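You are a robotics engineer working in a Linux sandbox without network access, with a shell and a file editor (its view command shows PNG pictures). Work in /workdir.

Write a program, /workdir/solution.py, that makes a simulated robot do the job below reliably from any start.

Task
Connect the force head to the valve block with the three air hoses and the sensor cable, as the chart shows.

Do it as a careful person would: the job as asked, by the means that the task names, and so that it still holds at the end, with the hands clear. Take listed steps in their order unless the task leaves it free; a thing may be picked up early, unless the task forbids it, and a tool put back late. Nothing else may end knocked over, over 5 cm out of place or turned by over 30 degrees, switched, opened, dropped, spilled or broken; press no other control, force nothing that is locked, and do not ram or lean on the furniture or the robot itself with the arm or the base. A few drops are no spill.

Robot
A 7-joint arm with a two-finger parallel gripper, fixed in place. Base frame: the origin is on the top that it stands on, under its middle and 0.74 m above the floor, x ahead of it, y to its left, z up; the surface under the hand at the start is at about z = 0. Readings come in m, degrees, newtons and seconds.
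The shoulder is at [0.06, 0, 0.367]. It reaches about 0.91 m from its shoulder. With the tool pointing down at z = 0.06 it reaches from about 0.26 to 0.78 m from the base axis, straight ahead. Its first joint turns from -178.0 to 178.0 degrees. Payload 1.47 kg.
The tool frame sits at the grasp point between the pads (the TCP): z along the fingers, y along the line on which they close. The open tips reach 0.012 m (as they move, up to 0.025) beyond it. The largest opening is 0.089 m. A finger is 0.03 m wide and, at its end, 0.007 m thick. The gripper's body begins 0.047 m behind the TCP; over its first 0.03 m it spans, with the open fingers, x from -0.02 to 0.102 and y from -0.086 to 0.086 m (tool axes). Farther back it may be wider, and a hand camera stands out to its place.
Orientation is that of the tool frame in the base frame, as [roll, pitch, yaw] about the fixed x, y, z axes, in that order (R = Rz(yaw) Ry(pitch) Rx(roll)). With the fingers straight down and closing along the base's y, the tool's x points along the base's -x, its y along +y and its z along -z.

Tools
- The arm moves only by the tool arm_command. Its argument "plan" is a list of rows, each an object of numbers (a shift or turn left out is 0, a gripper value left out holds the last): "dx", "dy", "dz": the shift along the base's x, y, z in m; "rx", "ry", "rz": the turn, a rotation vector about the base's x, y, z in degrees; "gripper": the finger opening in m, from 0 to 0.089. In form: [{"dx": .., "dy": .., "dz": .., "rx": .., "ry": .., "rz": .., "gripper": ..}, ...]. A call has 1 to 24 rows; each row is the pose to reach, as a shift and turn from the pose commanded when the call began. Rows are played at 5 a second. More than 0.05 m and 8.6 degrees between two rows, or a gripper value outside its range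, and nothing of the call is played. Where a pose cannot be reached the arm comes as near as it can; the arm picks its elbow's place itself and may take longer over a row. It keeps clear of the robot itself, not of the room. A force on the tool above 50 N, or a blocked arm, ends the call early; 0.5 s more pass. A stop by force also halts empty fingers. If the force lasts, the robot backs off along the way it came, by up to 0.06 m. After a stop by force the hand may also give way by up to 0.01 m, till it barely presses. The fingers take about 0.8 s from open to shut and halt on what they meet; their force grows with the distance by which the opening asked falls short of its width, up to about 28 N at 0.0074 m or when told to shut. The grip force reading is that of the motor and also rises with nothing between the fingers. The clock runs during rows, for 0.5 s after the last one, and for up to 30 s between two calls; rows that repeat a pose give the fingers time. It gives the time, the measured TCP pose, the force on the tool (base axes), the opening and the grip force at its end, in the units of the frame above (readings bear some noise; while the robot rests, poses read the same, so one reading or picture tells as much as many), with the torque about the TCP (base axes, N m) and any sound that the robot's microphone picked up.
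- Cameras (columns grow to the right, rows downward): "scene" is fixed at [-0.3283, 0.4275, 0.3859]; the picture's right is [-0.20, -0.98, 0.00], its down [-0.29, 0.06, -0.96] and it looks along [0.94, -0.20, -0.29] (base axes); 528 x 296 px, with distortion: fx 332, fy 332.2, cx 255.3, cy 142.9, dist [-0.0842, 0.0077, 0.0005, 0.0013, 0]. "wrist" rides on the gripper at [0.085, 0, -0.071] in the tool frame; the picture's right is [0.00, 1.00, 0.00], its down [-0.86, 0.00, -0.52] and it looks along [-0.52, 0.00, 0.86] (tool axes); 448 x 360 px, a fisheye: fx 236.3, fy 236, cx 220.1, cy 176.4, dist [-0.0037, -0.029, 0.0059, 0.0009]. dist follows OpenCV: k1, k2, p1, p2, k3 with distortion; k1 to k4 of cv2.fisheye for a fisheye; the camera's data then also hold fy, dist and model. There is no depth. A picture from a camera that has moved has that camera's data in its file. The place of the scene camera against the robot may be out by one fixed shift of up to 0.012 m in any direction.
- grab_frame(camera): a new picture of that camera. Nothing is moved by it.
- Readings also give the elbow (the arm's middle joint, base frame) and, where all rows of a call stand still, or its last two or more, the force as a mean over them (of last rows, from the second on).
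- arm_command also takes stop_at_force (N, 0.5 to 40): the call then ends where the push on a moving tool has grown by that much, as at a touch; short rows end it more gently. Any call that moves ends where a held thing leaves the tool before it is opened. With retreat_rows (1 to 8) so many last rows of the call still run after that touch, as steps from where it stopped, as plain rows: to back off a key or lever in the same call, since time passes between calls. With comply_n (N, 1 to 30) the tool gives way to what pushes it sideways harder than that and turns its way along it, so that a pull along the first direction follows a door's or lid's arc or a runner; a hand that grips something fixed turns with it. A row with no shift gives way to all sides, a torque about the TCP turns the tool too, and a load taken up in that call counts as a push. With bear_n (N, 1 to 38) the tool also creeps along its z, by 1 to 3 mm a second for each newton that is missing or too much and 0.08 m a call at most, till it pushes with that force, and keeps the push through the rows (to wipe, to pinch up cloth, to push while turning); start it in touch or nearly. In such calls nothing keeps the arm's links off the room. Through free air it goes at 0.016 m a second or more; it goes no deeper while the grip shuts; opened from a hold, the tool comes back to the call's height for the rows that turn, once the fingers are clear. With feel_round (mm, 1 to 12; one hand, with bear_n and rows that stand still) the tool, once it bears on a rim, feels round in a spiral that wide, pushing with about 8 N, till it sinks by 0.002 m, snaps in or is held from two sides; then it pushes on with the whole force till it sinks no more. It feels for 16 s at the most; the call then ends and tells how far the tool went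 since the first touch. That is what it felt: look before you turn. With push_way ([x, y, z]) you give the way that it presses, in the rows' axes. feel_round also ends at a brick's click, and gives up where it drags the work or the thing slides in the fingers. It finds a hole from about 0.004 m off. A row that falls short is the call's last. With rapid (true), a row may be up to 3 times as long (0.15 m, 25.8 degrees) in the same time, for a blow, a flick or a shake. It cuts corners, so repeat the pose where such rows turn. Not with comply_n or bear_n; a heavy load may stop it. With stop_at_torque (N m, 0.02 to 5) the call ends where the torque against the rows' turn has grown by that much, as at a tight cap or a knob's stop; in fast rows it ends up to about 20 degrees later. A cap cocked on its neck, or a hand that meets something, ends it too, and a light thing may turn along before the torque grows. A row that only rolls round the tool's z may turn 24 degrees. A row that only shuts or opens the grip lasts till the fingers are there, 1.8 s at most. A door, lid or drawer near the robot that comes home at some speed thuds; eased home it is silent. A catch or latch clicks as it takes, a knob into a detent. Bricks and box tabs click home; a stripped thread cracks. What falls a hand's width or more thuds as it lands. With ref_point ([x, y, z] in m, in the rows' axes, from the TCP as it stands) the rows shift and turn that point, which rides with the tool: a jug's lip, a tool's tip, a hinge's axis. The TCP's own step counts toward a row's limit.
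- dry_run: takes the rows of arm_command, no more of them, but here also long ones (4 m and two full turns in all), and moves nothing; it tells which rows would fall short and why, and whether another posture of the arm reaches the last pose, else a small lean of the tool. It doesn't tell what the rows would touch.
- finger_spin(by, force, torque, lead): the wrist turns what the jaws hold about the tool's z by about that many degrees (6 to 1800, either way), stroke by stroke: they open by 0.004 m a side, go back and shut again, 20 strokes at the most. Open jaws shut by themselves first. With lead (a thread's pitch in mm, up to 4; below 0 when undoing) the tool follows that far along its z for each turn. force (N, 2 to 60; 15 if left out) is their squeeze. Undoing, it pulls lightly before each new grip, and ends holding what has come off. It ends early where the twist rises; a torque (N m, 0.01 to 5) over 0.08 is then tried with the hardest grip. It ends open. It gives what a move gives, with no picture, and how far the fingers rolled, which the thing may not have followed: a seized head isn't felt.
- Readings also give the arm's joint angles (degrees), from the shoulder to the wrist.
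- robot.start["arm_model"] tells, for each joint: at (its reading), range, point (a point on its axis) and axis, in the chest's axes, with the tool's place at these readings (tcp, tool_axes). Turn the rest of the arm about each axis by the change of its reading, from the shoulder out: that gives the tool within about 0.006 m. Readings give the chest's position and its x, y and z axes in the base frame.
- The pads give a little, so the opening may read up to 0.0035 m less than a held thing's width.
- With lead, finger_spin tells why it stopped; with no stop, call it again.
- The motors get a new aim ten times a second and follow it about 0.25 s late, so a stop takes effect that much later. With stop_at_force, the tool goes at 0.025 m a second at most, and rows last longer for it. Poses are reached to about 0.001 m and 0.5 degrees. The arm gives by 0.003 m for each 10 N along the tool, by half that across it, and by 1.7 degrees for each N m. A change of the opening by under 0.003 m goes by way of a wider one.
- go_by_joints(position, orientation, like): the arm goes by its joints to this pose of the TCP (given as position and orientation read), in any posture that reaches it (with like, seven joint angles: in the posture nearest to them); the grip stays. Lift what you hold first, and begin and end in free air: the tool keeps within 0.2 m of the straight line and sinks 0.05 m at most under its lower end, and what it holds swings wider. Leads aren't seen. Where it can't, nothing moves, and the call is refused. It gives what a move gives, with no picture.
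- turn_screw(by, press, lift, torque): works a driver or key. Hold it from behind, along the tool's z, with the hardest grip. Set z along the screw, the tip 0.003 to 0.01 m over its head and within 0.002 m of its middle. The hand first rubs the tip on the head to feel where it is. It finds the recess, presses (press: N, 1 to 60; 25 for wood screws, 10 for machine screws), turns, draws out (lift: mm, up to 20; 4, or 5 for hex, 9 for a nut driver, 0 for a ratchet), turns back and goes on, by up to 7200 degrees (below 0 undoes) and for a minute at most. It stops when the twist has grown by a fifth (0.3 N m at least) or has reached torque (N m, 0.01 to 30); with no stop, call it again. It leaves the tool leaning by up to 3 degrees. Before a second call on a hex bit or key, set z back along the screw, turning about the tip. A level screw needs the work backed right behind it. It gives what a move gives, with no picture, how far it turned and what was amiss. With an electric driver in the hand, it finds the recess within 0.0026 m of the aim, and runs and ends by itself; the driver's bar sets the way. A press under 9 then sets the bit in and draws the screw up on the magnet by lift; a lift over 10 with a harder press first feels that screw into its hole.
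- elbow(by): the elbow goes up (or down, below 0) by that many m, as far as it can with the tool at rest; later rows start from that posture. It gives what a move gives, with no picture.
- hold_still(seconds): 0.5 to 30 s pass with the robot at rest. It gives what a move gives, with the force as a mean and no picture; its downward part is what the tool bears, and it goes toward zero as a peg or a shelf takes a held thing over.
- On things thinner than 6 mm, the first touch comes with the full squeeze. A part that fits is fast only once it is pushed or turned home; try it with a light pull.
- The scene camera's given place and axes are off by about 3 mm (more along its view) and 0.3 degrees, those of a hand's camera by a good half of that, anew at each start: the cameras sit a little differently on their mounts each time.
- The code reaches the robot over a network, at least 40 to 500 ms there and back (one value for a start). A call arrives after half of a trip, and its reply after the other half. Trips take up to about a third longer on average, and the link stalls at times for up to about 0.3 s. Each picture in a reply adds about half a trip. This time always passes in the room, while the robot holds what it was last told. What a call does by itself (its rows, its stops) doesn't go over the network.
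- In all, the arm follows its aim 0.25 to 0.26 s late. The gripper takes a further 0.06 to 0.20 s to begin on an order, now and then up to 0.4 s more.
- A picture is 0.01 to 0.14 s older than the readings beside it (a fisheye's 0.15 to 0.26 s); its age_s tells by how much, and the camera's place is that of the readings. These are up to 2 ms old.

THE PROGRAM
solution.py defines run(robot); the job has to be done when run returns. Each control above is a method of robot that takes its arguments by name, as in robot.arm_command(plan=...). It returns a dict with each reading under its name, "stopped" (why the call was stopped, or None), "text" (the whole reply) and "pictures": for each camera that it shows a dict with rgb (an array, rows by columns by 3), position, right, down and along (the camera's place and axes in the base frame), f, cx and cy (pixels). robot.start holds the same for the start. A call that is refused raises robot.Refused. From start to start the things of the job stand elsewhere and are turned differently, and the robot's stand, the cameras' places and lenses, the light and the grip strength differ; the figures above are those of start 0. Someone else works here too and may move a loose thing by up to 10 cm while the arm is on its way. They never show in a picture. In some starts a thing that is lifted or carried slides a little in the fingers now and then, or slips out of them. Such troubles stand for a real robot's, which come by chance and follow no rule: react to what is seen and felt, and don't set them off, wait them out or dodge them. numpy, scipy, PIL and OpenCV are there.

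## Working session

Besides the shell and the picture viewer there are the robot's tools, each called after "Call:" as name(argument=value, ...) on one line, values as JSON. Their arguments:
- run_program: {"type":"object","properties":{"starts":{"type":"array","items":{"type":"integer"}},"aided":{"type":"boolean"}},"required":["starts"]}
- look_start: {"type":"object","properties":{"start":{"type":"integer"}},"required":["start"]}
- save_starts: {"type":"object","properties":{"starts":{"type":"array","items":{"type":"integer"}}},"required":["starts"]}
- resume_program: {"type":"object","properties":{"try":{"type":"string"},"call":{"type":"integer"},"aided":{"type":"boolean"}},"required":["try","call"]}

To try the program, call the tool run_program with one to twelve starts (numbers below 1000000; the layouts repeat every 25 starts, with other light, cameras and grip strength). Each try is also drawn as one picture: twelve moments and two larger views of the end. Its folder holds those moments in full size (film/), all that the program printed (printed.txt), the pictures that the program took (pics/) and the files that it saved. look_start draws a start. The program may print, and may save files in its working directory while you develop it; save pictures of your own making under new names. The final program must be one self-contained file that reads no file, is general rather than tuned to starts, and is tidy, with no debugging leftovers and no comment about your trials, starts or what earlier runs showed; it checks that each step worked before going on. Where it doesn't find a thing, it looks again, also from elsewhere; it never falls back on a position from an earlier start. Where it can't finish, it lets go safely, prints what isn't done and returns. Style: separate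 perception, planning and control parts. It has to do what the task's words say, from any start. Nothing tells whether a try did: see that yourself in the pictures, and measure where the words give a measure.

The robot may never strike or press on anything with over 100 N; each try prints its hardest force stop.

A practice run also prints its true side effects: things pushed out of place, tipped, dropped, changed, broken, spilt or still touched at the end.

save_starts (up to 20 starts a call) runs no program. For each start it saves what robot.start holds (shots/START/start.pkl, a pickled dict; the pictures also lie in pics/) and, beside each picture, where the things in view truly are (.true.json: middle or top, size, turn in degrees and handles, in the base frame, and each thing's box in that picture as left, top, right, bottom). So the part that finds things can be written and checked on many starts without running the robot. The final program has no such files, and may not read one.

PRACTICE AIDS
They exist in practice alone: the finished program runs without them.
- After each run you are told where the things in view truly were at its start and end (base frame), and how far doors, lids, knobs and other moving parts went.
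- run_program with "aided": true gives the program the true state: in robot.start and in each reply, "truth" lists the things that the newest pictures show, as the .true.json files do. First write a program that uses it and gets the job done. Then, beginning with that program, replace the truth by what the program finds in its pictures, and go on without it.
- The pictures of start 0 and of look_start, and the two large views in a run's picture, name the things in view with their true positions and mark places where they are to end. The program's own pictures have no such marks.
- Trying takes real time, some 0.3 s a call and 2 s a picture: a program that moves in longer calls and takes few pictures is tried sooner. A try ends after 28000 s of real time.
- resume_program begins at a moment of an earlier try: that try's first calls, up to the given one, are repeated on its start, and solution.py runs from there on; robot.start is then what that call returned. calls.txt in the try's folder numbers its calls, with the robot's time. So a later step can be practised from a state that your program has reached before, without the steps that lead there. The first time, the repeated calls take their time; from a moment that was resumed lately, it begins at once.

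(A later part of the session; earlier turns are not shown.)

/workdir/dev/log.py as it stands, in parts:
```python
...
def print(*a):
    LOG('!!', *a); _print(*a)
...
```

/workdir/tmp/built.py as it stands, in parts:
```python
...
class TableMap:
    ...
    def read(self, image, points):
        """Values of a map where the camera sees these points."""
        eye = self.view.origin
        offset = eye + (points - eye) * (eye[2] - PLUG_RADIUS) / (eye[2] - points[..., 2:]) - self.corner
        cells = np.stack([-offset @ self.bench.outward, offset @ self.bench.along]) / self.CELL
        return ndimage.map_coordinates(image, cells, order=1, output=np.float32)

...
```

```bash
cd /workdir; cat src/20_view.py src/23_leads.py
```

```text
# ============================================================================
# Perception
# ============================================================================

class View:
    """A picture of the hand's fisheye camera, white-balanced, with its place in space.

    `mount` is the error of the camera's mount: a shift and a rotation vector in the
    camera's own axes.  `fingers` are the hand's parts that stand in the picture.
    """

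    def __init__(self, picture, mount, fingers):
        self.fingers = fingers
        self.given_origin = np.array(picture["position"], float)
        axes = np.column_stack([picture["right"], picture["down"], picture["along"]])
        self.given_axes = Rotation.from_matrix(axes).as_matrix()
        self.focal = np.array([picture["f"], picture["fy"]])
        self.middle = np.array([picture["cx"], picture["cy"]])
        self.distortion = np.array(picture["dist"][:4], float)
        self.rgb = self._balanced(np.asarray(picture["rgb"], np.float32))
        self.remount(mount)

    def remount(self, mount):
        self.origin = self.given_origin + self.given_axes @ mount[:3]
        self.axes = self.given_axes @ Rotation.from_rotvec(mount[3:6]).as_matrix()

    @staticmethod
    def _balanced(rgb):
        """Scale the colours so that the grey table reads about (1, 1, 1)."""
        rows, columns = rgb.shape[:2]
        pixels = rgb[:rows * 3 // 5:3, columns // 5:columns * 4 // 5:3].reshape(-1, 3) + 1
        grey = pixels[pixels.min(1) > 0.7 * pixels.max(1)]
        if len(grey) < 100:
            grey = pixels
        brightness = grey.sum(1)
        return rgb / np.median(grey[brightness >= np.median(brightness)], axis=0)

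    def _stretch(self, angle):
        return np.polyval(np.r_[self.distortion[::-1], 1.0], angle ** 2)

    def project(self, points):
        local = (np.asarray(points) - self.origin) @ self.axes
        radius = np.hypot(local[..., 0], local[..., 1]) + 1e-12
        angle = np.minimum(np.arctan2(radius, local[..., 2]), 1.5)
        scale = angle * self._stretch(angle) / radius
        return local[..., :2] * scale[..., None] * self.focal + self.middle

    def rays(self, pixels):
        flat = (np.asarray(pixels, float) - self.middle) / self.focal
        radius = np.linalg.norm(flat, axis=-1, keepdims=True) + 1e-12
        angle = radius
        for _ in range(8):
            angle = radius / self._stretch(angle)
        return np.concatenate([flat / radius * np.sin(angle), np.cos(angle)], -1) @ self.axes.T

    def at_height(self, pixels, z):
        rays = self.rays(pixels)
        return self.origin + rays * ((z - self.origin[2]) / rays[..., 2:])

    def sample(self, image, points, outside=0.0):
        """Values of an image of this view at a two-dimensional array of points."""
        where = self.project(points).astype(np.float32)
        return cv2.remap(image, where, None, cv2.INTER_LINEAR, borderValue=(outside,) * 3)

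    def shows(self, points):
        """Which points lie inside the lens's circle and clear of the hand's body."""
        pixels = self.project(points)
        rows, columns = self.rgb.shape[:2]
        return ((pixels.min(-1) >= 1) & (pixels[..., 0] <= columns - 2)
                & (pixels[..., 1] <= rows * 0.86)
                & (np.linalg.norm((pixels - self.middle) / self.focal, axis=-1) < 0.98))

    def clear_of(self, solids):
        """The mask of the usable pixels that none of these convex clouds of points covers."""
        rows, columns = self.rgb.shape[:2]
        pixels = plane_grid(np.zeros(2), (1, 0), (0, 1), columns, rows)
        mask = self.shows(self.origin + self.rays(pixels)).astype(np.uint8)
        for solid in solids:
            points = filled(solid, 7)
            points = points[(points - self.origin) @ self.axes[:, 2] > 0]
            if len(points):
                cv2.fillConvexPoly(mask, cv2.convexHull(self.project(points).round().astype(np.int32)), 0)
        return mask > 0


def peak_of(scores):
    """The highest score of a map and its (column, row), to a fraction of a cell.

    A peak on the map's edge is no peak: its place is None.
    """
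    row, column = np.unravel_index(np.argmax(scores), scores.shape)
    if not (0 < row < scores.shape[0] - 1 and 0 < column < scores.shape[1] - 1):
        return scores[row, column], None

    def offset(before, top, after):
        return 0.5 * (before - after) / min(before - 2 * top + after, -1e-9)
    return scores[row, column], np.array([column + offset(*scores[row, column - 1:column + 2]),
                                          row + offset(*scores[row - 1:row + 2, column])])



# ---- Plugs and hoses -------------------------------------------------------

def materials(rgb):
    """How well each pixel fits each lead's colour, brass and steel, from 0 to 1."""
    fits = {colour: 1.15 * colour_strength(rgb, colour) for colour in ("red", "blue", "yellow")}
    fits["black"] = (0.74 - rgb.max(-1) - 2.0 * np.maximum(np.ptp(rgb, axis=-1) - 0.08, 0)) / 0.42
    fits["brass"] = 1.5 * fits["yellow"]
    fits["steel"] = 0.55 * (1 - fits["yellow"])
    return {name: np.clip(fit, 0, 1).astype(np.float32) for name, fit in fits.items()}


class PlugFit:
    """Matches the shape of a plug to the pixels of a view around a first guess."""

    def __init__(self, view, fits, usable, guess, reach):
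        self.view = view
        middle = guess.point(BOOT_END / 2)
        self.pixel_size = np.linalg.norm(middle - view.origin) / view.focal[0]
        rows, columns = np.nonzero(usable)
        pixels = np.column_stack([columns, rows])
        near = np.linalg.norm(pixels - view.project(middle), axis=1) < reach / self.pixel_size
        self.rays = view.rays(pixels[near])
        metal = "steel" if guess.colour == "yellow" else "brass"
        self.parts = [(0.0, NOSE_END, NOSE_RADIUS), (NOSE_END, COLLAR_END, PLUG_RADIUS),
                      (COLLAR_END, BODY_END, PLUG_RADIUS), (BODY_END, BOOT_END, BOOT_RADIUS),
                      (BOOT_END, BOOT_END + 0.008, HOSE_RADIUS)]
        self.fits = np.array([fits[name][rows[near], columns[near]]
                              for name in (metal, metal, guess.colour, "black", guess.colour)])

    def cover(self, plug):
        """How much of each pixel shows each of the plug's parts."""
        back, eye = -plug.axis, self.view.origin - plug.tip
        slope = self.rays @ back
        sine = np.sqrt(np.maximum(1 - slope ** 2, 1e-6))
        miss = np.abs(self.rays @ np.cross(back, eye)) / sine
        station = (eye @ back - slope * (self.rays @ eye)) / sine ** 2
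        covers, free = np.zeros(self.fits.shape), 1.0
        for k in np.argsort([abs(start + end - 2 * eye @ back) for start, end, _ in self.parts]):
            start, end, radius = self.parts[k]
            bulge = np.sqrt(np.maximum(radius ** 2 - miss ** 2, 0)) * np.abs(slope)
            margins = np.array([radius - miss, np.minimum(station - start, end - station) * sine + bulge])
            covers[k] = np.minimum(np.clip(0.5 + margins / (1.5 * self.pixel_size), 0, 1).prod(0), free)
            free = free - covers[k]
        return covers

    def score(self, plug):
        """About 1 where all of a plug's outline matches, and below 0 where none does."""
        return np.sum(self.cover(plug) * (2 * self.fits - 1)) * self.pixel_size ** 2 / PLUG_AREA

    def shares(self, plug):
        """How well the pixels of the plug's metal, body and boot match, each from 0 to 1."""
        cover = self.cover(plug)
        return [np.sum(cover[k] * self.fits[k]) / (np.sum(cover[k]) + 3.0) for k in (slice(2), 2, 3)]

    def best(self, plug_of, steps, spreads=np.inf):
        """The best match among plug_of(values), starting from values of zero."""
        def cost(values):
            return 0.01 * np.sum((values / spreads) ** 2) - self.score(plug_of(values))
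        simplex = np.vstack([np.zeros(len(steps)), np.diag(steps)])
        values = optimize.minimize(cost, simplex[0], method="Nelder-Mead", options={
            "initial_simplex": simplex, "xatol": np.inf, "fatol": 2e-4}).x
        plug = plug_of(values)
        plug.score = self.score(plug)
        return plug


@dataclass
class End:
    """A loose end of a lead: its plug, if seen, and its hose from there on as points.

    The first point lies `station` behind the plug's tip.
    """
    plug: Plug
    hose: np.ndarray
    station: float = BOOT_END

    @property
    def heading(self):
        return self.plug.heading if self.plug else heading_of(self.hose[0] - self.hose[3])

    @property
    def middle(self):
        """Where the plug is, or else where it should be."""
        return self.plug.middle if self.plug else self.hose[0] + (self.station - BODY_MIDDLE) * direction(self.heading)

    @property
    def course(self):
        """Points all along the lead; what is not seen of it is taken to run straight on."""
        unseen = max(HOSE_LENGTH - TableMap.STEP * (len(self.hose) - 1), 0) + BOOT_END
        onward = direction(heading_of(self.hose[-1] - self.hose[-12:][0]))
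        return np.vstack([self.middle, self.hose, self.hose[-1] + unseen * onward])


class TableMap:
    """What one view shows of the table in front of the blocks, mapped from above."""

    CELL, STEP = 0.0015, 0.008

    def __init__(self, view, bench):
        self.view, self.bench = view, bench
        self.usable = view.clear_of([box.corners() for box in bench.obstacles] + view.fingers)
        self.fits = materials(view.rgb / self._light()[..., None])
        self.corner = bench.point(-0.48, TABLE_EDGE + 0.025, PLUG_RADIUS)
        self.grid = plane_grid(self.corner, self.CELL * bench.along, -self.CELL * bench.outward, 660, 285)
        self.seen = view.sample(self.usable.astype(np.float32), self.grid) > 0.99
        self.maps = {colour: view.sample(self.fits[colour] * self.usable,
                                         level(self.grid, bench.hose_height(colour, self.grid)[..., None]))
                     for colour in COLOURS}

    def _light(self):
        """The brightness of the bare table at each pixel, shadows included."""
        size = 2 * round(0.018 * self.view.focal[0] / self.view.origin[2]) + 1
        bright = cv2.GaussianBlur(self.view.rgb.min(-1), (0, 0), 1.0)
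        closed = cv2.morphologyEx(bright, cv2.MORPH_CLOSE, np.ones((size, size), np.uint8))
        return np.clip(cv2.blur(closed, (size // 2, size // 2)), 0.45, 1.3)

    def _blurred(self, image, blur):
        return cv2.GaussianBlur(image.astype(np.float32), (0, 0), blur / self.CELL)

    def _peaks(self, image, least, count):
        """The places of a map's highest peaks."""
        for _ in range(count):
            peak = np.unravel_index(np.argmax(image), image.shape)
            if image[peak] < least:
                return
            yield self.grid[peak]
            image = image * (np.linalg.norm(self.grid - self.grid[peak], axis=-1) > 0.022)

    def read(self, image, points):
        """Values of a map where the camera sees these points."""
        eye = self.view.origin
        offset = eye + (points - eye) * (eye[2] - PLUG_RADIUS) / (eye[2] - points[..., 2:]) - self.corner
        cells = np.stack([-offset @ self.bench.outward, offset @ self.bench.along]) / self.CELL
        return ndimage.map_coordinates(image, cells, order=1, output=np.float32)

    def clutter(self, colour, blur=0.0005):
        """A map of the leads other than this one."""
        return self._blurred(np.max([self.maps[c] for c in COLOURS if c != colour], axis=0) > 0.5, blur)

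    def lies_on(self, upper, lower, hose):
        """Whether the lead coloured `upper` hides a part of this stretch of the `lower` one's hose."""
        points = np.linspace(hose[:-1], hose[1:], 4, endpoint=False)
        return np.sum((self.read(self.maps[upper], points) > 0.6) & (self.read(self.maps[lower], points) < 0.3)) > 1

    def trace(self, colour, places, headings, length):
        """Follow a hose by a beam search from the best of these starts; its points and score."""
        hose, covered = self.maps[colour], np.maximum(self.clutter(colour), ~self.seen)
        turns = np.array([-14.0, -7.0, -3.0, 0.0, 3.0, 7.0, 14.0])
        paths, headings = level(places, HOSE_RADIUS)[:, None], np.asarray(headings, float)
        scores, best = np.zeros(len(paths)), (paths[0], 0.0)
        for _ in range(round(length / self.STEP)):
            parents = np.repeat(np.arange(len(paths)), len(turns))
            headings = (headings[:, None] + turns).ravel()
            step, aside = self.STEP * direction(headings), 0.011 * direction(headings + 90)
            places = paths[parents, -1] + step
            between = places - step / 2
            gains = ((self.read(hose, places) + self.read(hose, between)) / 2 - 0.2
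                     - (self.read(hose, between + aside) + self.read(hose, between - aside)) / 2)
            gains = np.where(self.read(covered, between) > 0.5, np.maximum(gains, -0.08), gains)
            scores = (scores[:, None] - 0.0008 * turns ** 2).ravel() + gains
            order = np.argsort(-scores)
            cells = np.column_stack([places[order, :2] / 0.002, headings[order] / 8]).round()
            keep = order[np.sort(np.unique(cells, axis=0, return_index=True)[1])[:150]]
            paths = np.concatenate([paths[parents[keep]], places[keep, None]], axis=1)
            headings, scores = headings[keep], scores[keep]
            if scores[0] > best[1]:
                best = (paths[0], scores[0])
            elif scores[0] < best[1] - 1.2:
                break
        return best

    def find_hose(self, colour):
        """The longest stretch of this colour's hose, as points; None if there is none."""
        ridges = self._blurred(self.maps[colour], 0.002) - self._blurred(self.maps[colour], 0.007)
        around, found = np.arange(0, 360, 10), [(None, 3.0)]
        for seed in self._peaks(ridges, 0.1, 8):
            half, _ = self.trace(colour, np.tile(seed, (len(around), 1)), around, HOSE_LENGTH)
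            if len(half) > 2:
                found.append(self.trace(colour, half[-1:], [heading_of(half[-3] - half[-1])], HOSE_LENGTH))
        return max(found, key=lambda trace: trace[1])[0]

    def end_from(self, anchor):
        """The loose end of a lead as far as its hose can be followed from its filled port; or None."""
        hose, _ = self.trace(anchor.colour, anchor.hose_start[None], [anchor.inward + 180], HOSE_LENGTH)
        return End(None, hose[::-1], BOOT_END + HOSE_LENGTH - self.STEP * (len(hose) - 1)) if len(hose) > 15 else None

    def hose_near(self, colour, place, heading):
        """The place and heading of the hose that runs near `place`; None if there is none."""
        starts = [(place - 3 * self.STEP * direction(heading) + aside * direction(heading + 90), heading + turn)
                  for aside in np.arange(-0.02, 0.0201, 0.001) for turn in (-20, 0, 20)]
        points, score = self.trace(colour, *map(np.array, zip(*starts)), 6 * self.STEP)
        if len(points) < 6 or score < 1.0:
            return None
        return points[2:5].mean(0), wrap(heading_of(points[5] - points[1]), heading)

    def find_ends(self, colour):
        """The ends of this lead whose plugs are seen lying on the table, the best match first."""
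        blobs = self._blurred(self.maps[colour], 0.005)
        if colour == "black":
            blobs *= self._blurred(self.maps["yellow"], 0.01) > 0.004
        ends = []
        found = filter(None, (self._end_at(colour, peak) for peak in self._peaks(blobs, 0.45, 8)))
        for end in sorted(found, key=lambda end: -end.plug.score):
            if all(np.linalg.norm(end.plug.middle - other.plug.middle) > 0.013 for other in ends):
                ends.append(end)
        return ends[:2]

    def _end_at(self, colour, middle):
        """The plug whose body lies near `middle`, with its hose; None if it is no plug."""
        def lying(place, heading):
            return Plug(colour, place + BODY_MIDDLE * direction(heading), wrap(heading))
        around = np.arange(0, 360, 6)
        tail, _ = self.trace(colour, middle + 0.022 * direction(around), around, 0.07)
        if len(tail) < 3:
            return None
        ahead = heading_of(middle - tail[1])
        fit = PlugFit(self.view, self.fits, self.usable, lying(middle, ahead), 0.05)
        guess = max((lying(middle + shift * direction(ahead), ahead + turn)
                     for turn in (-24, -12, 0, 12, 24) for shift in (-0.003, 0, 0.004)), key=fit.score)
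        plug = fit.best(lambda v: lying(guess.middle + [v[0], v[1], 0], guess.heading + v[2]),
                        (0.002, 0.002, 8.0), np.array([0.01, 0.01, 15.0]))
        metal, body, _ = fit.shares(plug)
        if plug.score < 0.0 or body < 0.55 or (colour == "black" and metal < 0.25):
            return None
        hose, _ = self.trace(colour, plug.point(BOOT_END)[None], [plug.heading + 180], HOSE_LENGTH)
        return End(plug, hose) if len(hose) > 3 else None


def plug_between_fingers(view, expected, on_table):
    """The plug between the fingers, which may have slid and tipped from where it is expected.

    One view does not tell how far off it is: it is taken to have slid along the table if it
    lies there, and otherwise across the line of sight.
    """
    fit = PlugFit(view, materials(view.rgb), view.clear_of(view.fingers), expected, 0.05)
    aside = direction(expected.heading + 90)
    way = np.cross(aside, UP if on_table else view.origin - expected.middle)
    way /= np.linalg.norm(way)

    def moved(slide, pitch, sideways=0.0, turn=0.0):
        plug = Plug(expected.colour, np.zeros(3), expected.heading + turn, pitch)
        plug.tip = expected.middle + slide * way + sideways * aside + BODY_MIDDLE * plug.axis
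        return plug
    slide, pitch = max(itertools.product(np.linspace(-0.018, 0.018, 25), range(-30, 31, 15)), key=lambda guess:
                       fit.score(moved(*guess)) - 2 * abs(guess[0]) - 0.006 * abs(guess[1] - expected.pitch))
    return fit.best(lambda v: moved(slide + v[0], pitch, v[1], v[2]), (0.001, 0.001, 2.0),
                    np.array([0.01, 0.003, 6.0] if on_table else [0.01, 0.001, 1.5]))


def stand_off(view, port):
    """How far the plug in this port stands proud of it; None if the view does not show it there."""
    def standing(out, aside=0.0):
        return Plug(port.colour, port.point(out - NOSE_END) + aside * direction(port.inward + 90), port.inward)
    fit = PlugFit(view, materials(view.rgb), view.clear_of(view.fingers), standing(0.004), 0.045)
    fit.fits[0] = 0.5
    plug = fit.best(lambda v: standing(*v), (0.002, 0.001), np.array([0.004, 0.002]))
    offset = plug.tip - standing(0.0).tip
    out, aside = -offset @ direction(port.inward), offset @ direction(port.inward + 90)
    LOG('sits', port.colour, port.side, plug.score, out * 1000, aside * 1000, fit.shares(plug))
    return out if plug.score > 0.3 and out < NOSE_END and abs(aside) < 0.005 else None
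```

```bash
cd /workdir; cat dev/log.py dev/plans.py dev/stops.py dev/mk.sh; ls runs/017_start200; python dev/plans.py '017_*'
```

```text
import pickle
_STATE = {'robot': None, 'n': 0, 'arm': None}
def _fmt(x):
    if isinstance(x, Grasp): return 'G(%.3f %.3f t%.0f h%.0f st%.3f f%.0f r%.0f)' % (*x.place[:2], x.pose.tilt, x.heading, x.station, x.facing, x.run_in*1000)
    if isinstance(x, Pose): return '%.3f %.3f %.3f h%.0f' % (*x.position, x.heading)
    if isinstance(x, Plug): return 'Plug(%s h%.1f s%.2f)' % (_fmt(x.point(0.026)), x.heading, x.score)
    if isinstance(x, (float, np.floating)): return '%.4f' % x if abs(x) < 0.1 else '%.2f' % x
    if isinstance(x, (np.ndarray, list)): return '[' + ' '.join(map(_fmt, x)) + ']'
    return str(x)
def LOG(*a):
    arm = _STATE['arm']
    open('log.txt', 'a').write('t%.0f v%d ' % (arm.reading['time_s'], _STATE['n']) + ' '.join(map(_fmt, a)) + '\n')
_print = print
def print(*a):
    LOG('!!', *a); _print(*a)
_init = Arm.__init__
def _init2(self, robot):
    _init(self, robot); _STATE['arm'] = self
Arm.__init__ = _init2
_look = Arm.look
def _look2(self, *route, **k):
    v = _look(self, *route, **k); _STATE['n'] += 1
    job = _STATE.get('job'); b = job.bench if job else None
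    pickle.dump(dict(mount=self.mount, width=self.width, tool=vars(self.measured), q=self.reading['joint angles'],
                     blocks=b and [vars(x) for x in b.blocks], filled=b and [vars(p) for p in b.filled]), open('v%03d.pkl' % _STATE['n'], 'wb'))
    return v
Arm.look = _look2
_jinit = Job.__init__
def _jinit2(self, robot):
    _jinit(self, robot); _STATE['job'] = self
Job.__init__ = _jinit2
_play0 = Arm._play
def _play2(self, steps, opening=None, **o):
    r = _play0(self, steps, opening, **o)
    open('replies.txt', 'a').write('--- %s %s %s\n%s\n' % (_fmt(steps[-1]), opening, o, self.reading['text']))
    return r
Arm._play = _play2
import sys,re,glob
for run in sys.argv[1:]:
  for d in sorted(glob.glob('/workdir/runs/'+run.replace('_','_start'))):
    print('==',d.split('/')[-1]); cur=''
    for l in open(d+'/log.txt'):
        w=l.split()
        if len(w)<3: continue
        if w[2]=='plan':
            if cur: print(cur)
            g=re.findall(r'G\((\S+) (\S+) (\S+) h(\S+) st(\S+) f(\S+) r(\S+)\)',l)
            cur=f'{w[1]} {w[3][:3]}{"N" if w[4]=="-1" else "F"} '+' > '.join(f'{x[1:]},{y[1:]} h{h}'+(' '+t if t[0]=='t' and t!='t0' else '')+(f' s{float(s)*1000:.0f}' if i==0 and float(s)>.04 else '')+(f' r{r}' if r!='0' else '') for i,(x,y,t,h,s,f,r) in enumerate(g))
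        elif w[2]=='!!':
            t=l.split(': ',1)[-1].strip()
            if 'Trouble' in l: cur+=' !'+t[:34]
            else: cur+='\n'+' '.join(w[1:])[:200]
        elif w[2]=='pushed': cur+=f' [{float(w[3])*1000:.0f}{"" if w[4] in ("snap","True") else " NO"}]'
        elif w[2]=='felt': cur+=f' ~{float(w[3]):.0f}'
        elif w[2]=='note': cur+=' {'+' '.join(w[3:])+'}'
    print(cur)
import sys,glob,re
for d in sorted(glob.glob('/workdir/runs/'+sys.argv[1].replace('_','_start'))):
    B=open(d+'/replies.txt').read().split('--- ')
    for i,b in enumerate(B):
        if 'passed its limit' in b or 'fell short' in b or 'blocked' in b:
            L=b.split('\n'); g=lambda k:next((l for l in L if l.startswith(k)),'')
            print(d[-3:],L[0],'|',g('time'),g('position'),g('orient'),'|',[l[:170] for l in L if 'limit' in l or 'short' in l or 'blocked' in l])
cd /workdir && cat src/*.py dev/log.py > solution.py && python -m pyflakes solution.py 2>/dev/null; python -c "import solution"
calls.txt
film
film.png
log.txt
pics
printed.txt
replies.txt
solution.py
v001.pkl
v002.pkl
v003.pkl
v004.pkl
v005.pkl
v006.pkl
v007.pkl
v008.pkl
v009.pkl
v010.pkl
v011.pkl
v012.pkl
v013.pkl
v014.pkl
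v015.pkl
v016.pkl
v017.pkl
v018.pkl
v019.pkl
v020.pkl
v021.pkl
v022.pkl
v023.pkl
v024.pkl
v025.pkl
v026.pkl
v027.pkl
v028.pkl
v029.pkl
v030.pkl
v031.pkl
v032.pkl
v033.pkl
v034.pkl
v035.pkl
v036.pkl
v037.pkl
v038.pkl
v039.pkl
v040.pkl
v041.pkl
v042.pkl
v043.pkl
v044.pkl
v045.pkl
v046.pkl
v047.pkl
v048.pkl
v049.pkl
v050.pkl
v051.pkl
v052.pkl
v053.pkl
v054.pkl
v055.pkl
== 017_start200
v10 redN .325,.343 h-186 ~11 [14]
v14 yelN .318,.238 h-177 r60 !the fingers caught on something.
v16 blaN .218,.191 h-180 s77 > .267,.202 h-180
v18 yelN .464,.243 h-175 s181 > .502,.245 h-190
v20 yelN .357,.230 h-169 r40 ~11 [15]
v24 bluN .238,.278 h-193 ~10 [14]
v28 blaN .223,.203 h-183 ~7 [12]
v32 yelF .712,.281 h-9 s125 > .693,.270 h-27
v34 yelF .774,.229 h-29 t20 ~12 [16]
v38 bluF .655,.184 h-31 s101 > .654,.271 h-9
v40 redF .717,.347 h-6 t14 ~2 ~2 ~9 [15] ~2 ~9 [15]
v44 blaF .666,.236 h-19 ~-1 ~-1 ~6 [7 NO] {reseat 0.0061 snap}
v50 bluF .718,.265 h-9 t7 ~11 [15]
v55 !! Done: all four leads are connected as the chart shows.
== 017_start208
v10 blaN .275,.121 h-134 ~10 [14]
v14 yelN .388,.223 h-118 s237 > .412,.359 h-133
v16 yelN .316,.176 h-130 ~11 [17]
v20 redN .168,.284 h-144 ~11 [17]
v24 bluN .196,.240 h-147 r-8 ~11 [17]
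v28 redF .507,.547 h45 t7 ~11 [15]
v32 yelF .503,.422 h24 s133 > .484,.481 h16
v34 yelF .514,.510 h-120 s77 > .570,.455 h-169
v36 yelF .609,.461 h16 t7 ~10 [16]
v41 bluF .481,.472 h24 ~11 [15]
v50 blaF .356,.365 h4 s157 > .389,.373 h27
v53 blaF .385,.379 h10 s157 > .389,.373 h27
v74 !! Not done: the black lead's plug on the far block
== 017_start209
v10 yelN .461,.167 h-167 s165 > .464,.171 h-197
v12 yelN .335,.184 h-182 r60 ~9 [14]
v16 blaN .438,.175 h-146 s261 > .473,.250 h-161
v18 blaN .431,.176 h-133 s189 > .464,.200 h-148
v21 blaN .314,.228 h-194 ~1 ~13 [16]
v25 bluN .225,.312 h-181 ~12 [16]
v29 redN .314,.342 h-189 ~2 ~11 [16]
v33 yelF .790,.246 h-13 t20 ~11 [21] ~15 [23]
v37 blaF .663,.297 h-1 ~9 [14]
v41 redF .730,.324 h-8 t14 !a move was stopped: stopped in row
v44 bluF .679,.351 h13 t14 r40 ~12 [17]
v48 redF .677,.326 h-12 s77 > .687,.276 h-30
v50 redF .723,.255 h-31 t7 !a move was stopped: stopped in row
v53 redF .687,.260 h-30 s77 > .716,.265 h-12
v55 redF .757,.255 h-14 t14 ~11 [19] ~4 [18] ~4 [6 NO] ~14 [22] ~16 [21 NO] {reseat 0.0029 snap}
v62 !! Done: all four leads are connected as the chart shows.
== 017_start210
v11 yelN .350,.185 h-170 s77 > .265,.201 h-170
v14 yelN .205,.186 h-157 ~13 [15]
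v19 redN .310,.294 h-173 ~11 [15]
v24 bluN .192,.239 h-175 s93 > .282,.236 h-175
v27 bluN .224,.232 h-176 ~11 [15]
v32 blaN .472,.141 h-176 s341 > .555,.186 h-191
v34 blaN .460,.178 h-173 s245 > .492,.248 h-188
v36 blaN .476,.248 h-174 s229 > .448,.314 h-189
v38 blaN .386,.206 h-127 s93 > .515,.235 h-157 !the hose caught or slipped.
v42 blaN .569,.298 h-209 r40 !it cannot be taken where it was se
v44 blaN .540,.308 h-207 r20 !it cannot be taken where it was se
v46 blaN .723,.234 h-208 s197 > .729,.213 h-193 !the fingers came down on something
v48 blaN .560,.301 h-208 r30 !it cannot be taken where it was se
v50 blaF .734,.229 h-24 t7 !the fingers came down on something
v52 redF .710,.344 h-7 t14 ~1 ~1 ~1 ~2 ~1 ~1 ~1 ~1 ~1 ~1 ~1 ~1 ~1 ~1 ~1 ~1 ~1 ~2 ~1 !the plug did not go into its socke
v56 yelF .712,.271 h-9 t14 r30 ~10 [14]
v60 redF .668,.349 h-4 s77 > .684,.310 h-21
v62 redF .723,.296 h-22 t14 ~2 ~1 ~10 [16]
v66 blaF .657,.255 h-18 s117 > .634,.236 h-18
v68 blaF .711,.210 h-22 ~-1 ~-2 ~6 [7 NO] {reseat 0.0069 snap}
v74 bluF .687,.269 h-20 ~10 [15]
v80 blaN .465,.279 h-172 s261 > .450,.268 h-171
v82 blaN .315,.205 h-139 s109 > .293,.268 h-177
v84 blaN .224,.265 h-178 ~5 [9 NO] {reseat 0.0050 None} {reseat 0.0049 None} !the arm fell short of a pose. {reseat 0.0028 snap}
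v92 !! Done: all four leads are connected as the chart shows.
== 017_start211
v10 blaN .348,.178 h-130 s173 > .368,.227 h-145
v12 yelN .453,.211 h-125 s149 > .339,.289 h-125
v14 yelN .303,.180 h-101 r50 ~2 ~0 ~2 ~1 ~2 ~1 ~2 ~1 ~3 ~0 ~3 ~0 ~3 ~-0 ~3 ~-0 ~3 ~-0 ~3 !the plug did not go into its socke
v18 yelN .306,.224 h-99 r40 ~6 [6 NO] ~6 [6 NO] ~7 [7 NO] ~6 [6 NO] ~6 [7 NO] ~6 [6 NO] ~7 [6 NO] ~5 [5 NO] ~7 [7 NO]
v25 yelN .367,.198 h-89 s85 > .363,.237 h-134
v27 yelN .329,.202 h-130 ~12 [20]
v31 redN .366,.305 h-152 s133 > .410,.250 h-152 !the fingers came down on something
v33 redN .344,.295 h-151 s109 > .325,.218 h-151
v35 redN .247,.176 h-142 ~11 [20]
v39 bluN .210,.234 h-146 r10 ~12 [20]
v43 blaN .264,.237 h-164 ~1 ~0 ~-0 ~8 [20 NO] {reseat 0.0043 snap}
v50 yelF .679,.457 h18 t20 ~13 [22]
v54 redF .556,.495 h25 ~13 [23] ~18 [23]
v58 blaF .432,.411 h43 s101 > .463,.387 h10
v61 blaF .530,.424 h26 ~12 [16 NO] {reseat 0.0065 snap}
v67 bluF .475,.402 h-129 s77 > .523,.423 h-159
v70 bluF .560,.439 h22 ~12 [19]
v75 !! Done: all four leads are connected as the chart shows.
== 017_start215
v10 redN .204,.259 h-166 s77 > .250,.246 h-166
v12 redN .209,.237 h-167 ~12 [15]
v16 bluN .395,.200 h-138 s109 > .309,.181 h-183 !the fingers came down on something
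v18 yelN .335,.251 h-164 r60 !the fingers came down on something
v20 blaN .321,.231 h-180 r30 !the fingers came down on something
v22 bluN .495,.250 h-161 s221 > .436,.258 h-176
v25 bluN .270,.196 h-159 !the fingers caught on something.
v27 blaN .434,.227 h-185 s149 > .548,.201 h-185
v29 blaN .436,.209 h-184 ~9 [13]
v33 yelN .334,.253 h-163 r30 ~11 [16]
v37 bluN .318,.217 h-152 s77 > .296,.253 h-167 !the hose caught or slipped. !the arm fell short of a pose.
v39 bluN .299,.216 h-158 s85 > .289,.254 h-173 !the hose caught or slipped. !the arm fell short of a pose.
v41 bluN .276,.222 h-152 s101 > .274,.250 h-167 !the hose caught or slipped. !the arm fell short of a pose.
v42 !! Not done: the blue lead's plug on the near block; the yellow lead's plug on the far block; the red lead's plug on the far block; the blue lead's plug on the far block; the black lead's plug on 
== 017_start218
v11 redN .155,.317 h-187 ~12 [14]
v16 bluN .195,.357 h-186 ~11 [14]
v21 yelN .442,.148 h-91 s93 > .491,.238 h-166 !the fingers came down on something
v24 blaN .226,.219 h-189 s77 > .266,.212 h-189
v27 blaN .226,.220 h-190 ~8 [12]
v32 yelN .454,.171 h-102 s117 > .481,.245 h-132
v34 yelN .418,.175 h-105 ~10 [16]
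v38 blaF .568,.184 h-24 s157 > .599,.203 h-3
v40 redF .723,.264 h-22 t20 r50 ~14 [20]
v44 yelF .715,.286 h2 s117 > .700,.254 h-33
v46 yelF .770,.209 h-34 t20 ~10 [17]
v50 blaF .703,.200 h-9 ~-1 ~-1 ~6 [8 NO] {reseat 0.0055 snap}
v56 bluF .680,.328 h-9 ~11 [15]
v61 !! Done: all four leads are connected as the chart shows.
== 017_start223
v10 blaN .408,.183 h-133 s77 > .265,.200 h-163
v12 redN .156,.367 h-182 ~10 [14]
v16 yelN .227,.252 h-189 ~11 [15]
v20 bluN .313,.295 h-200 !a move was stopped: stopped in row
v23 blaN .225,.185 h-167 !a move was stopped: stopped in row
v26 blaN .263,.195 h-165 s77 > .297,.203 h-180
v28 blaN .256,.200 h-178 ~8 [13]
v32 bluN .348,.287 h-197 s77 > .341,.273 h-167
v34 bluN .298,.262 h-172 ~11 [15]
v38 yelF .669,.184 h-29 s109 > .705,.244 h-36
v40 yelF .775,.202 h-27 t14 ~12 [16]
v44 redF .732,.390 h20 t20 r-8 ~10 [15]
v48 blaF .673,.291 h-6 ~7 [7 NO] {reseat 0.0078 snap}
v54 bluF .676,.239 h-28 ~2 ~12 [16]
v59 !! Done: all four leads are connected as the chart shows.
```

```bash
cd /workdir; python dev/stops.py '017_*' | cut -c1-420; grep -n "reseat" -B12 runs/017_start200/log.txt | cut -c1-200
```

```text
200 0.632 0.101 0.160 h-90 None {} | time_s: 549.7 position: [0.6227, 0.1237, 0.09] orientation: [178.3, -4.9, 94.9] | ['stopped in row 3: the force on the tool passed its limit at 50 N (the readings are from after the stop); the commanded pose is now the measured one']
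209 0.588 0.099 0.160 h-90 None {} | time_s: 635.1 position: [0.583, 0.1236, 0.0898] orientation: [177.9, -5.3, 94.4] | ['stopped in row 3: the force on the tool passed its limit at 50 N (the readings are from after the stop); the commanded pose is now the measured one']
210 0.631 0.103 0.073 h-90 0.024 {} | time_s: 815.1 position: [0.6278, 0.126, 0.0768] orientation: [177.6, -7.7, 95.2] | ['stopped in row 1: the force on the tool passed its limit at 50 N (the readings are from after the stop); the commanded pose is now the measured one']
211 0.586 0.307 0.160 h-45 None {} | time_s: 841.1 position: [0.5719, 0.3177, 0.1004] orientation: [-179.8, -0.6, 135.5] | ['stopped in row 4: the force on the tool passed its limit at 50 N (the readings are from after the stop); the commanded pose is now the measured one']
218 0.632 0.101 0.160 h-90 None {} | time_s: 523.0 position: [0.6234, 0.1234, 0.0983] orientation: [178.7, -5.6, 95.3] | ['stopped in row 4: the force on the tool passed its limit at 50 N (the readings are from after the stop); the commanded pose is now the measured one']
223 0.632 0.103 0.160 h-90 None {} | time_s: 521.0 position: [0.6235, 0.1214, 0.1034] orientation: [178.8, -4.5, 93.1] | ['stopped in row 4: the force on the tool passed its limit at 50 N (the readings are from after the stop); the commanded pose is now the measured one']
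108-t488 v44    option black 0.16 0.0000 [0.0000] Plug([0.67 0.23 0.0075] h-19.5 s0.64) G(0.666 0.236 t0 h-19 st0.035 f-19 r0) None
109-t488 v44 plan black 1 G(0.666 0.236 t0 h-19 st0.035 f-19 r0) None
110-t494 v45 seen G(0.667 0.236 t0 h-19 st0.035 f-19 r0) 0.0000 [6.70 50.20 19.90 74.50 -13.40 59.70 -136.10]
111-t500 v45 down 1.50 0.0000 [-0.50 -0.50 0.10]
112-t503 v46 astride 2.99 0 0.87
113-t506 v46 grip [0.67 0.24 0.0271] 0.0155
114-t512 v47 held [0.51 0.0444 2.01] 0 0.11 0.77 0.0155 [6.40 43.20 8.60 100.90 2.20 32.90 -82.70]
115-t517 v47 felt -0.82 [1.92 0.82 -1.73]
116-t522 v47 felt -1.10 [1.91 1.10 -3.94]
117-t527 v47 felt 6.32 [-0.18 -6.32 1.42]
118-t531 v47 pushed 0.0071 False [-0.22 -7.06 1.46] -7.50
119-t536 v48 sits black 1 0.78 6.08 -1.80 [0.72 0.94 0.85]
120:t546 v48 note reseat 0.0061 snap
```

```bash
cd /workdir; python - <<'E'
B=open('runs/017_start200/replies.txt').read().split('--- ')
import re
for i,b in enumerate(B):
    m=re.search(r'time_s: ([\d.]+)',b)
    if m and 505<float(m.group(1))<556:
        L=b.split('\n')
        print('>>',L[0]); 
        print('   ',' | '.join(l for l in L[1:] if l and not l.startswith(('joint','elbow','chest','Picture','picture')))[:700])
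E
```

```text
>> 0.670 0.235 0.027 h-19 0.0 {}
    time_s: 506.5 | position: [0.6692, 0.2354, 0.0271] | orientation: [178.3, -3.6, 164.3] | wrist_force: [0.2, 0.0, -0.7] | mean force: [0.01, 0.17, 0.01] | torque: [0.01, -0.01, -0.02] | width: 0.0155 | finger_force: 28.0
>> 0.632 0.160 0.110 h-90 None {}
    time_s: 510.0 | position: [0.6315, 0.1614, 0.1093] | orientation: [177.9, -7.5, 93.3] | wrist_force: [-0.2, -0.5, -0.4] | torque: [-0.02, 0.02, 0.06] | width: 0.0155 | finger_force: 27.9
>> 0.632 0.160 0.075 h-90 None {}
    time_s: 511.8 | position: [0.6312, 0.1618, 0.0755] | orientation: [177.9, -7.5, 93.5] | wrist_force: [0.4, -0.7, -0.6] | mean force: [0.11, -0.18, -0.24] | torque: [-0.02, -0.01, 0.02] | width: 0.0155 | finger_force: 28.0
>> 0.631 0.144 0.075 h-90 None {}
    time_s: 514.1 | position: [0.6294, 0.1447, 0.074] | orientation: [177.6, -11.3, 93.3] | wrist_force: [0.0, 0.0, -0.1] | torque: [-0.02, 0.01, 0.07] | width: 0.0155 | finger_force: 28.1
>> 0.631 0.112 0.075 h-90 None {'stop_at_force': 12}
    time_s: 517.3 | position: [0.631, 0.1361, 0.0753] | orientation: [178.0, -11.5, 93.1] | wrist_force: [0.2, 2.0, -0.6] | torque: [0.03, 0.0, 0.02] | width: 0.0155 | finger_force: 28.2 | stopped in row 12: the force on the tool changed by as much as was asked; the commanded pose now lies on the row's line, as far along as the tool got
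>> 0.631 0.144 0.072 h-90 None {}
    time_s: 518.6 | position: [0.6309, 0.1435, 0.0729] | orientation: [177.6, -11.3, 93.1] | wrist_force: [-0.4, -0.3, 0.0] | torque: [-0.02, 0.0, 0.02] | width: 0.0155 | finger_force: 28.0
>> 0.631 0.112 0.072 h-90 None {'stop_at_force': 12}
    time_s: 521.6 | position: [0.6306, 0.1362, 0.0733] | orientation: [177.5, -11.9, 93.6] | wrist_force: [0.5, 3.1, -0.8] | torque: [0.03, -0.01, 0.05] | width: 0.0155 | finger_force: 28.5 | stopped in row 11: the force on the tool changed by as much as was asked; the commanded pose now lies on the row's line, as far along as the tool got
>> 0.631 0.144 0.077 h-90 None {}
    time_s: 523.0 | position: [0.6315, 0.1428, 0.0775] | orientation: [177.6, -11.3, 93.0] | wrist_force: [-0.4, 0.4, -0.5] | torque: [-0.05, -0.02, 0.03] | width: 0.0155 | finger_force: 28.0
>> 0.631 0.112 0.077 h-90 None {'stop_at_force': 12}
    time_s: 526.8 | position: [0.6289, 0.129, 0.0784] | orientation: [178.0, -11.4, 93.1] | wrist_force: [-2.4, 1.2, 2.1] | torque: [-0.07, 0.07, -0.06] | width: 0.0155 | finger_force: 27.8 | stopped in row 15: the force on the tool changed by as much as was asked; the commanded pose now lies on the row's line, as far along as the tool got
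>> 0.631 0.097 0.077 h-90 None {'stop_at_force': 27}
    time_s: 530.7 | position: [0.6281, 0.128, 0.0787] | orientation: [177.5, -11.9, 94.3] | wrist_force: [-0.3, 0.3, -0.6] | torque: [-0.11, -0.01, -0.06] | width: 0.0155 | finger_force: 27.9 | stopped in row 16: the force on the tool changed by as much as was asked; the commanded pose now lies on the row's line, as far along as the tool got
>> 0.631 0.128 0.077 h-90 0.024 {}
    time_s: 532.3 | position: [0.628, 0.128, 0.0786] | orientation: [177.5, -11.9, 94.3] | wrist_force: [0.2, 0.5, 0.0] | mean force: [0.08, 0.1, -0.11] | torque: [0.0, -0.02, -0.02] | width: 0.0238 | finger_force: 0.0
>> 0.631 0.128 0.160 h-90 None {}
    time_s: 534.0 | position: [0.6283, 0.1304, 0.1608] | orientation: [177.5, -11.9, 94.3] | wrist_force: [1.2, -0.1, 0.5] | torque: [0.02, 0.03, -0.02] | width: 0.0238 | finger_force: 0.0
>> 0.611 0.145 0.170 h-90 0.089 {}
    time_s: 535.8 | position: [0.6073, 0.1468, 0.171] | orientation: [178.0, -4.6, 94.2] | wrist_force: [-0.2, 0.5, 0.3] | mean force: [-0.16, -0.06, -0.06] | torque: [0.03, 0.01, -0.03] | width: 0.0888 | finger_force: 0.1
>> 0.632 0.133 0.110 h-90 0.024 {}
    time_s: 538.1 | position: [0.6286, 0.132, 0.1116] | orientation: [177.9, -4.5, 93.9] | wrist_force: [0.5, 0.2, -0.4] | mean force: [0.47, -0.26, -0.26] | torque: [0.03, -0.01, 0.0] | width: 0.0238 | finger_force: 0.1
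>> 0.632 0.133 0.073 h-90 None {'stop_at_force': 6}
    time_s: 540.5 | position: [0.6282, 0.1309, 0.0747] | orientation: [177.9, -4.5, 93.9] | wrist_force: [-0.3, -0.2, 0.6] | torque: [-0.04, -0.01, -0.04] | width: 0.0238 | finger_force: 0.0
>> 0.632 0.133 0.073 h-90 0.0 {}
    time_s: 542.2 | position: [0.6281, 0.1314, 0.0745] | orientation: [177.9, -4.5, 93.9] | wrist_force: [-0.2, 0.2, -0.8] | mean force: [0.04, 0.05, 0.19] | torque: [-0.02, -0.02, 0.01] | width: 0.0157 | finger_force: 27.9
>> 0.632 0.101 0.073 h-90 None {'stop_at_force': 31}
    time_s: 546.4 | position: [0.6277, 0.1249, 0.0752] | orientation: [177.5, -6.0, 95.2] | wrist_force: [4.7, 26.8, -1.0] | torque: [0.24, 0.06, -0.12] | width: 0.0157 | finger_force: 28.0 | heard: snap
>> 0.632 0.101 0.073 h-90 0.024 {}
    time_s: 548.4 | position: [0.6279, 0.1253, 0.0752] | orientation: [177.5, -5.9, 95.3] | wrist_force: [0.0, 1.4, -0.2] | mean force: [-0.03, 1.13, -0.09] | torque: [-0.08, -0.04, -0.02] | width: 0.0247 | finger_force: 0.1
>> 0.632 0.101 0.160 h-90 None {}
    time_s: 549.7 | position: [0.6227, 0.1237, 0.09] | orientation: [178.3, -4.9, 94.9] | wrist_force: [0.7, 2.3, -0.5] | torque: [-0.02, 0.02, -0.01] | width: 0.0273 | finger_force: 0.1 | stops so far: 1, the hardest at 50 N | stopped in row 3: the force on the tool passed its limit at 50 N (the readings are from after the stop); the commanded pose is now the measured one
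>> 0.623 0.154 0.160 h-85 None {'stop_at_force': 15}
    time_s: 553.7 | position: [0.623, 0.1543, 0.1596] | orientation: [178.4, -5.0, 94.9] | wrist_force: [-0.6, 0.0, -0.3] | torque: [-0.02, -0.01, 0.01] | width: 0.0231 | finger_force: 0.1 | stops so far: 1, the hardest at 50 N
>> 0.611 0.145 0.170 h-90 0.089 {}
    time_s: 555.4 | position: [0.6101, 0.1447, 0.1702] | orientation: [179.9, -0.2, 90.1] | wrist_force: [0.3, -0.7, -1.0] | mean force: [-0.07, -0.17, -0.24] | torque: [-0.01, 0.0, 0.01] | width: 0.0886 | finger_force: 0.1 | stops so far: 1, the hardest at 50 N
```

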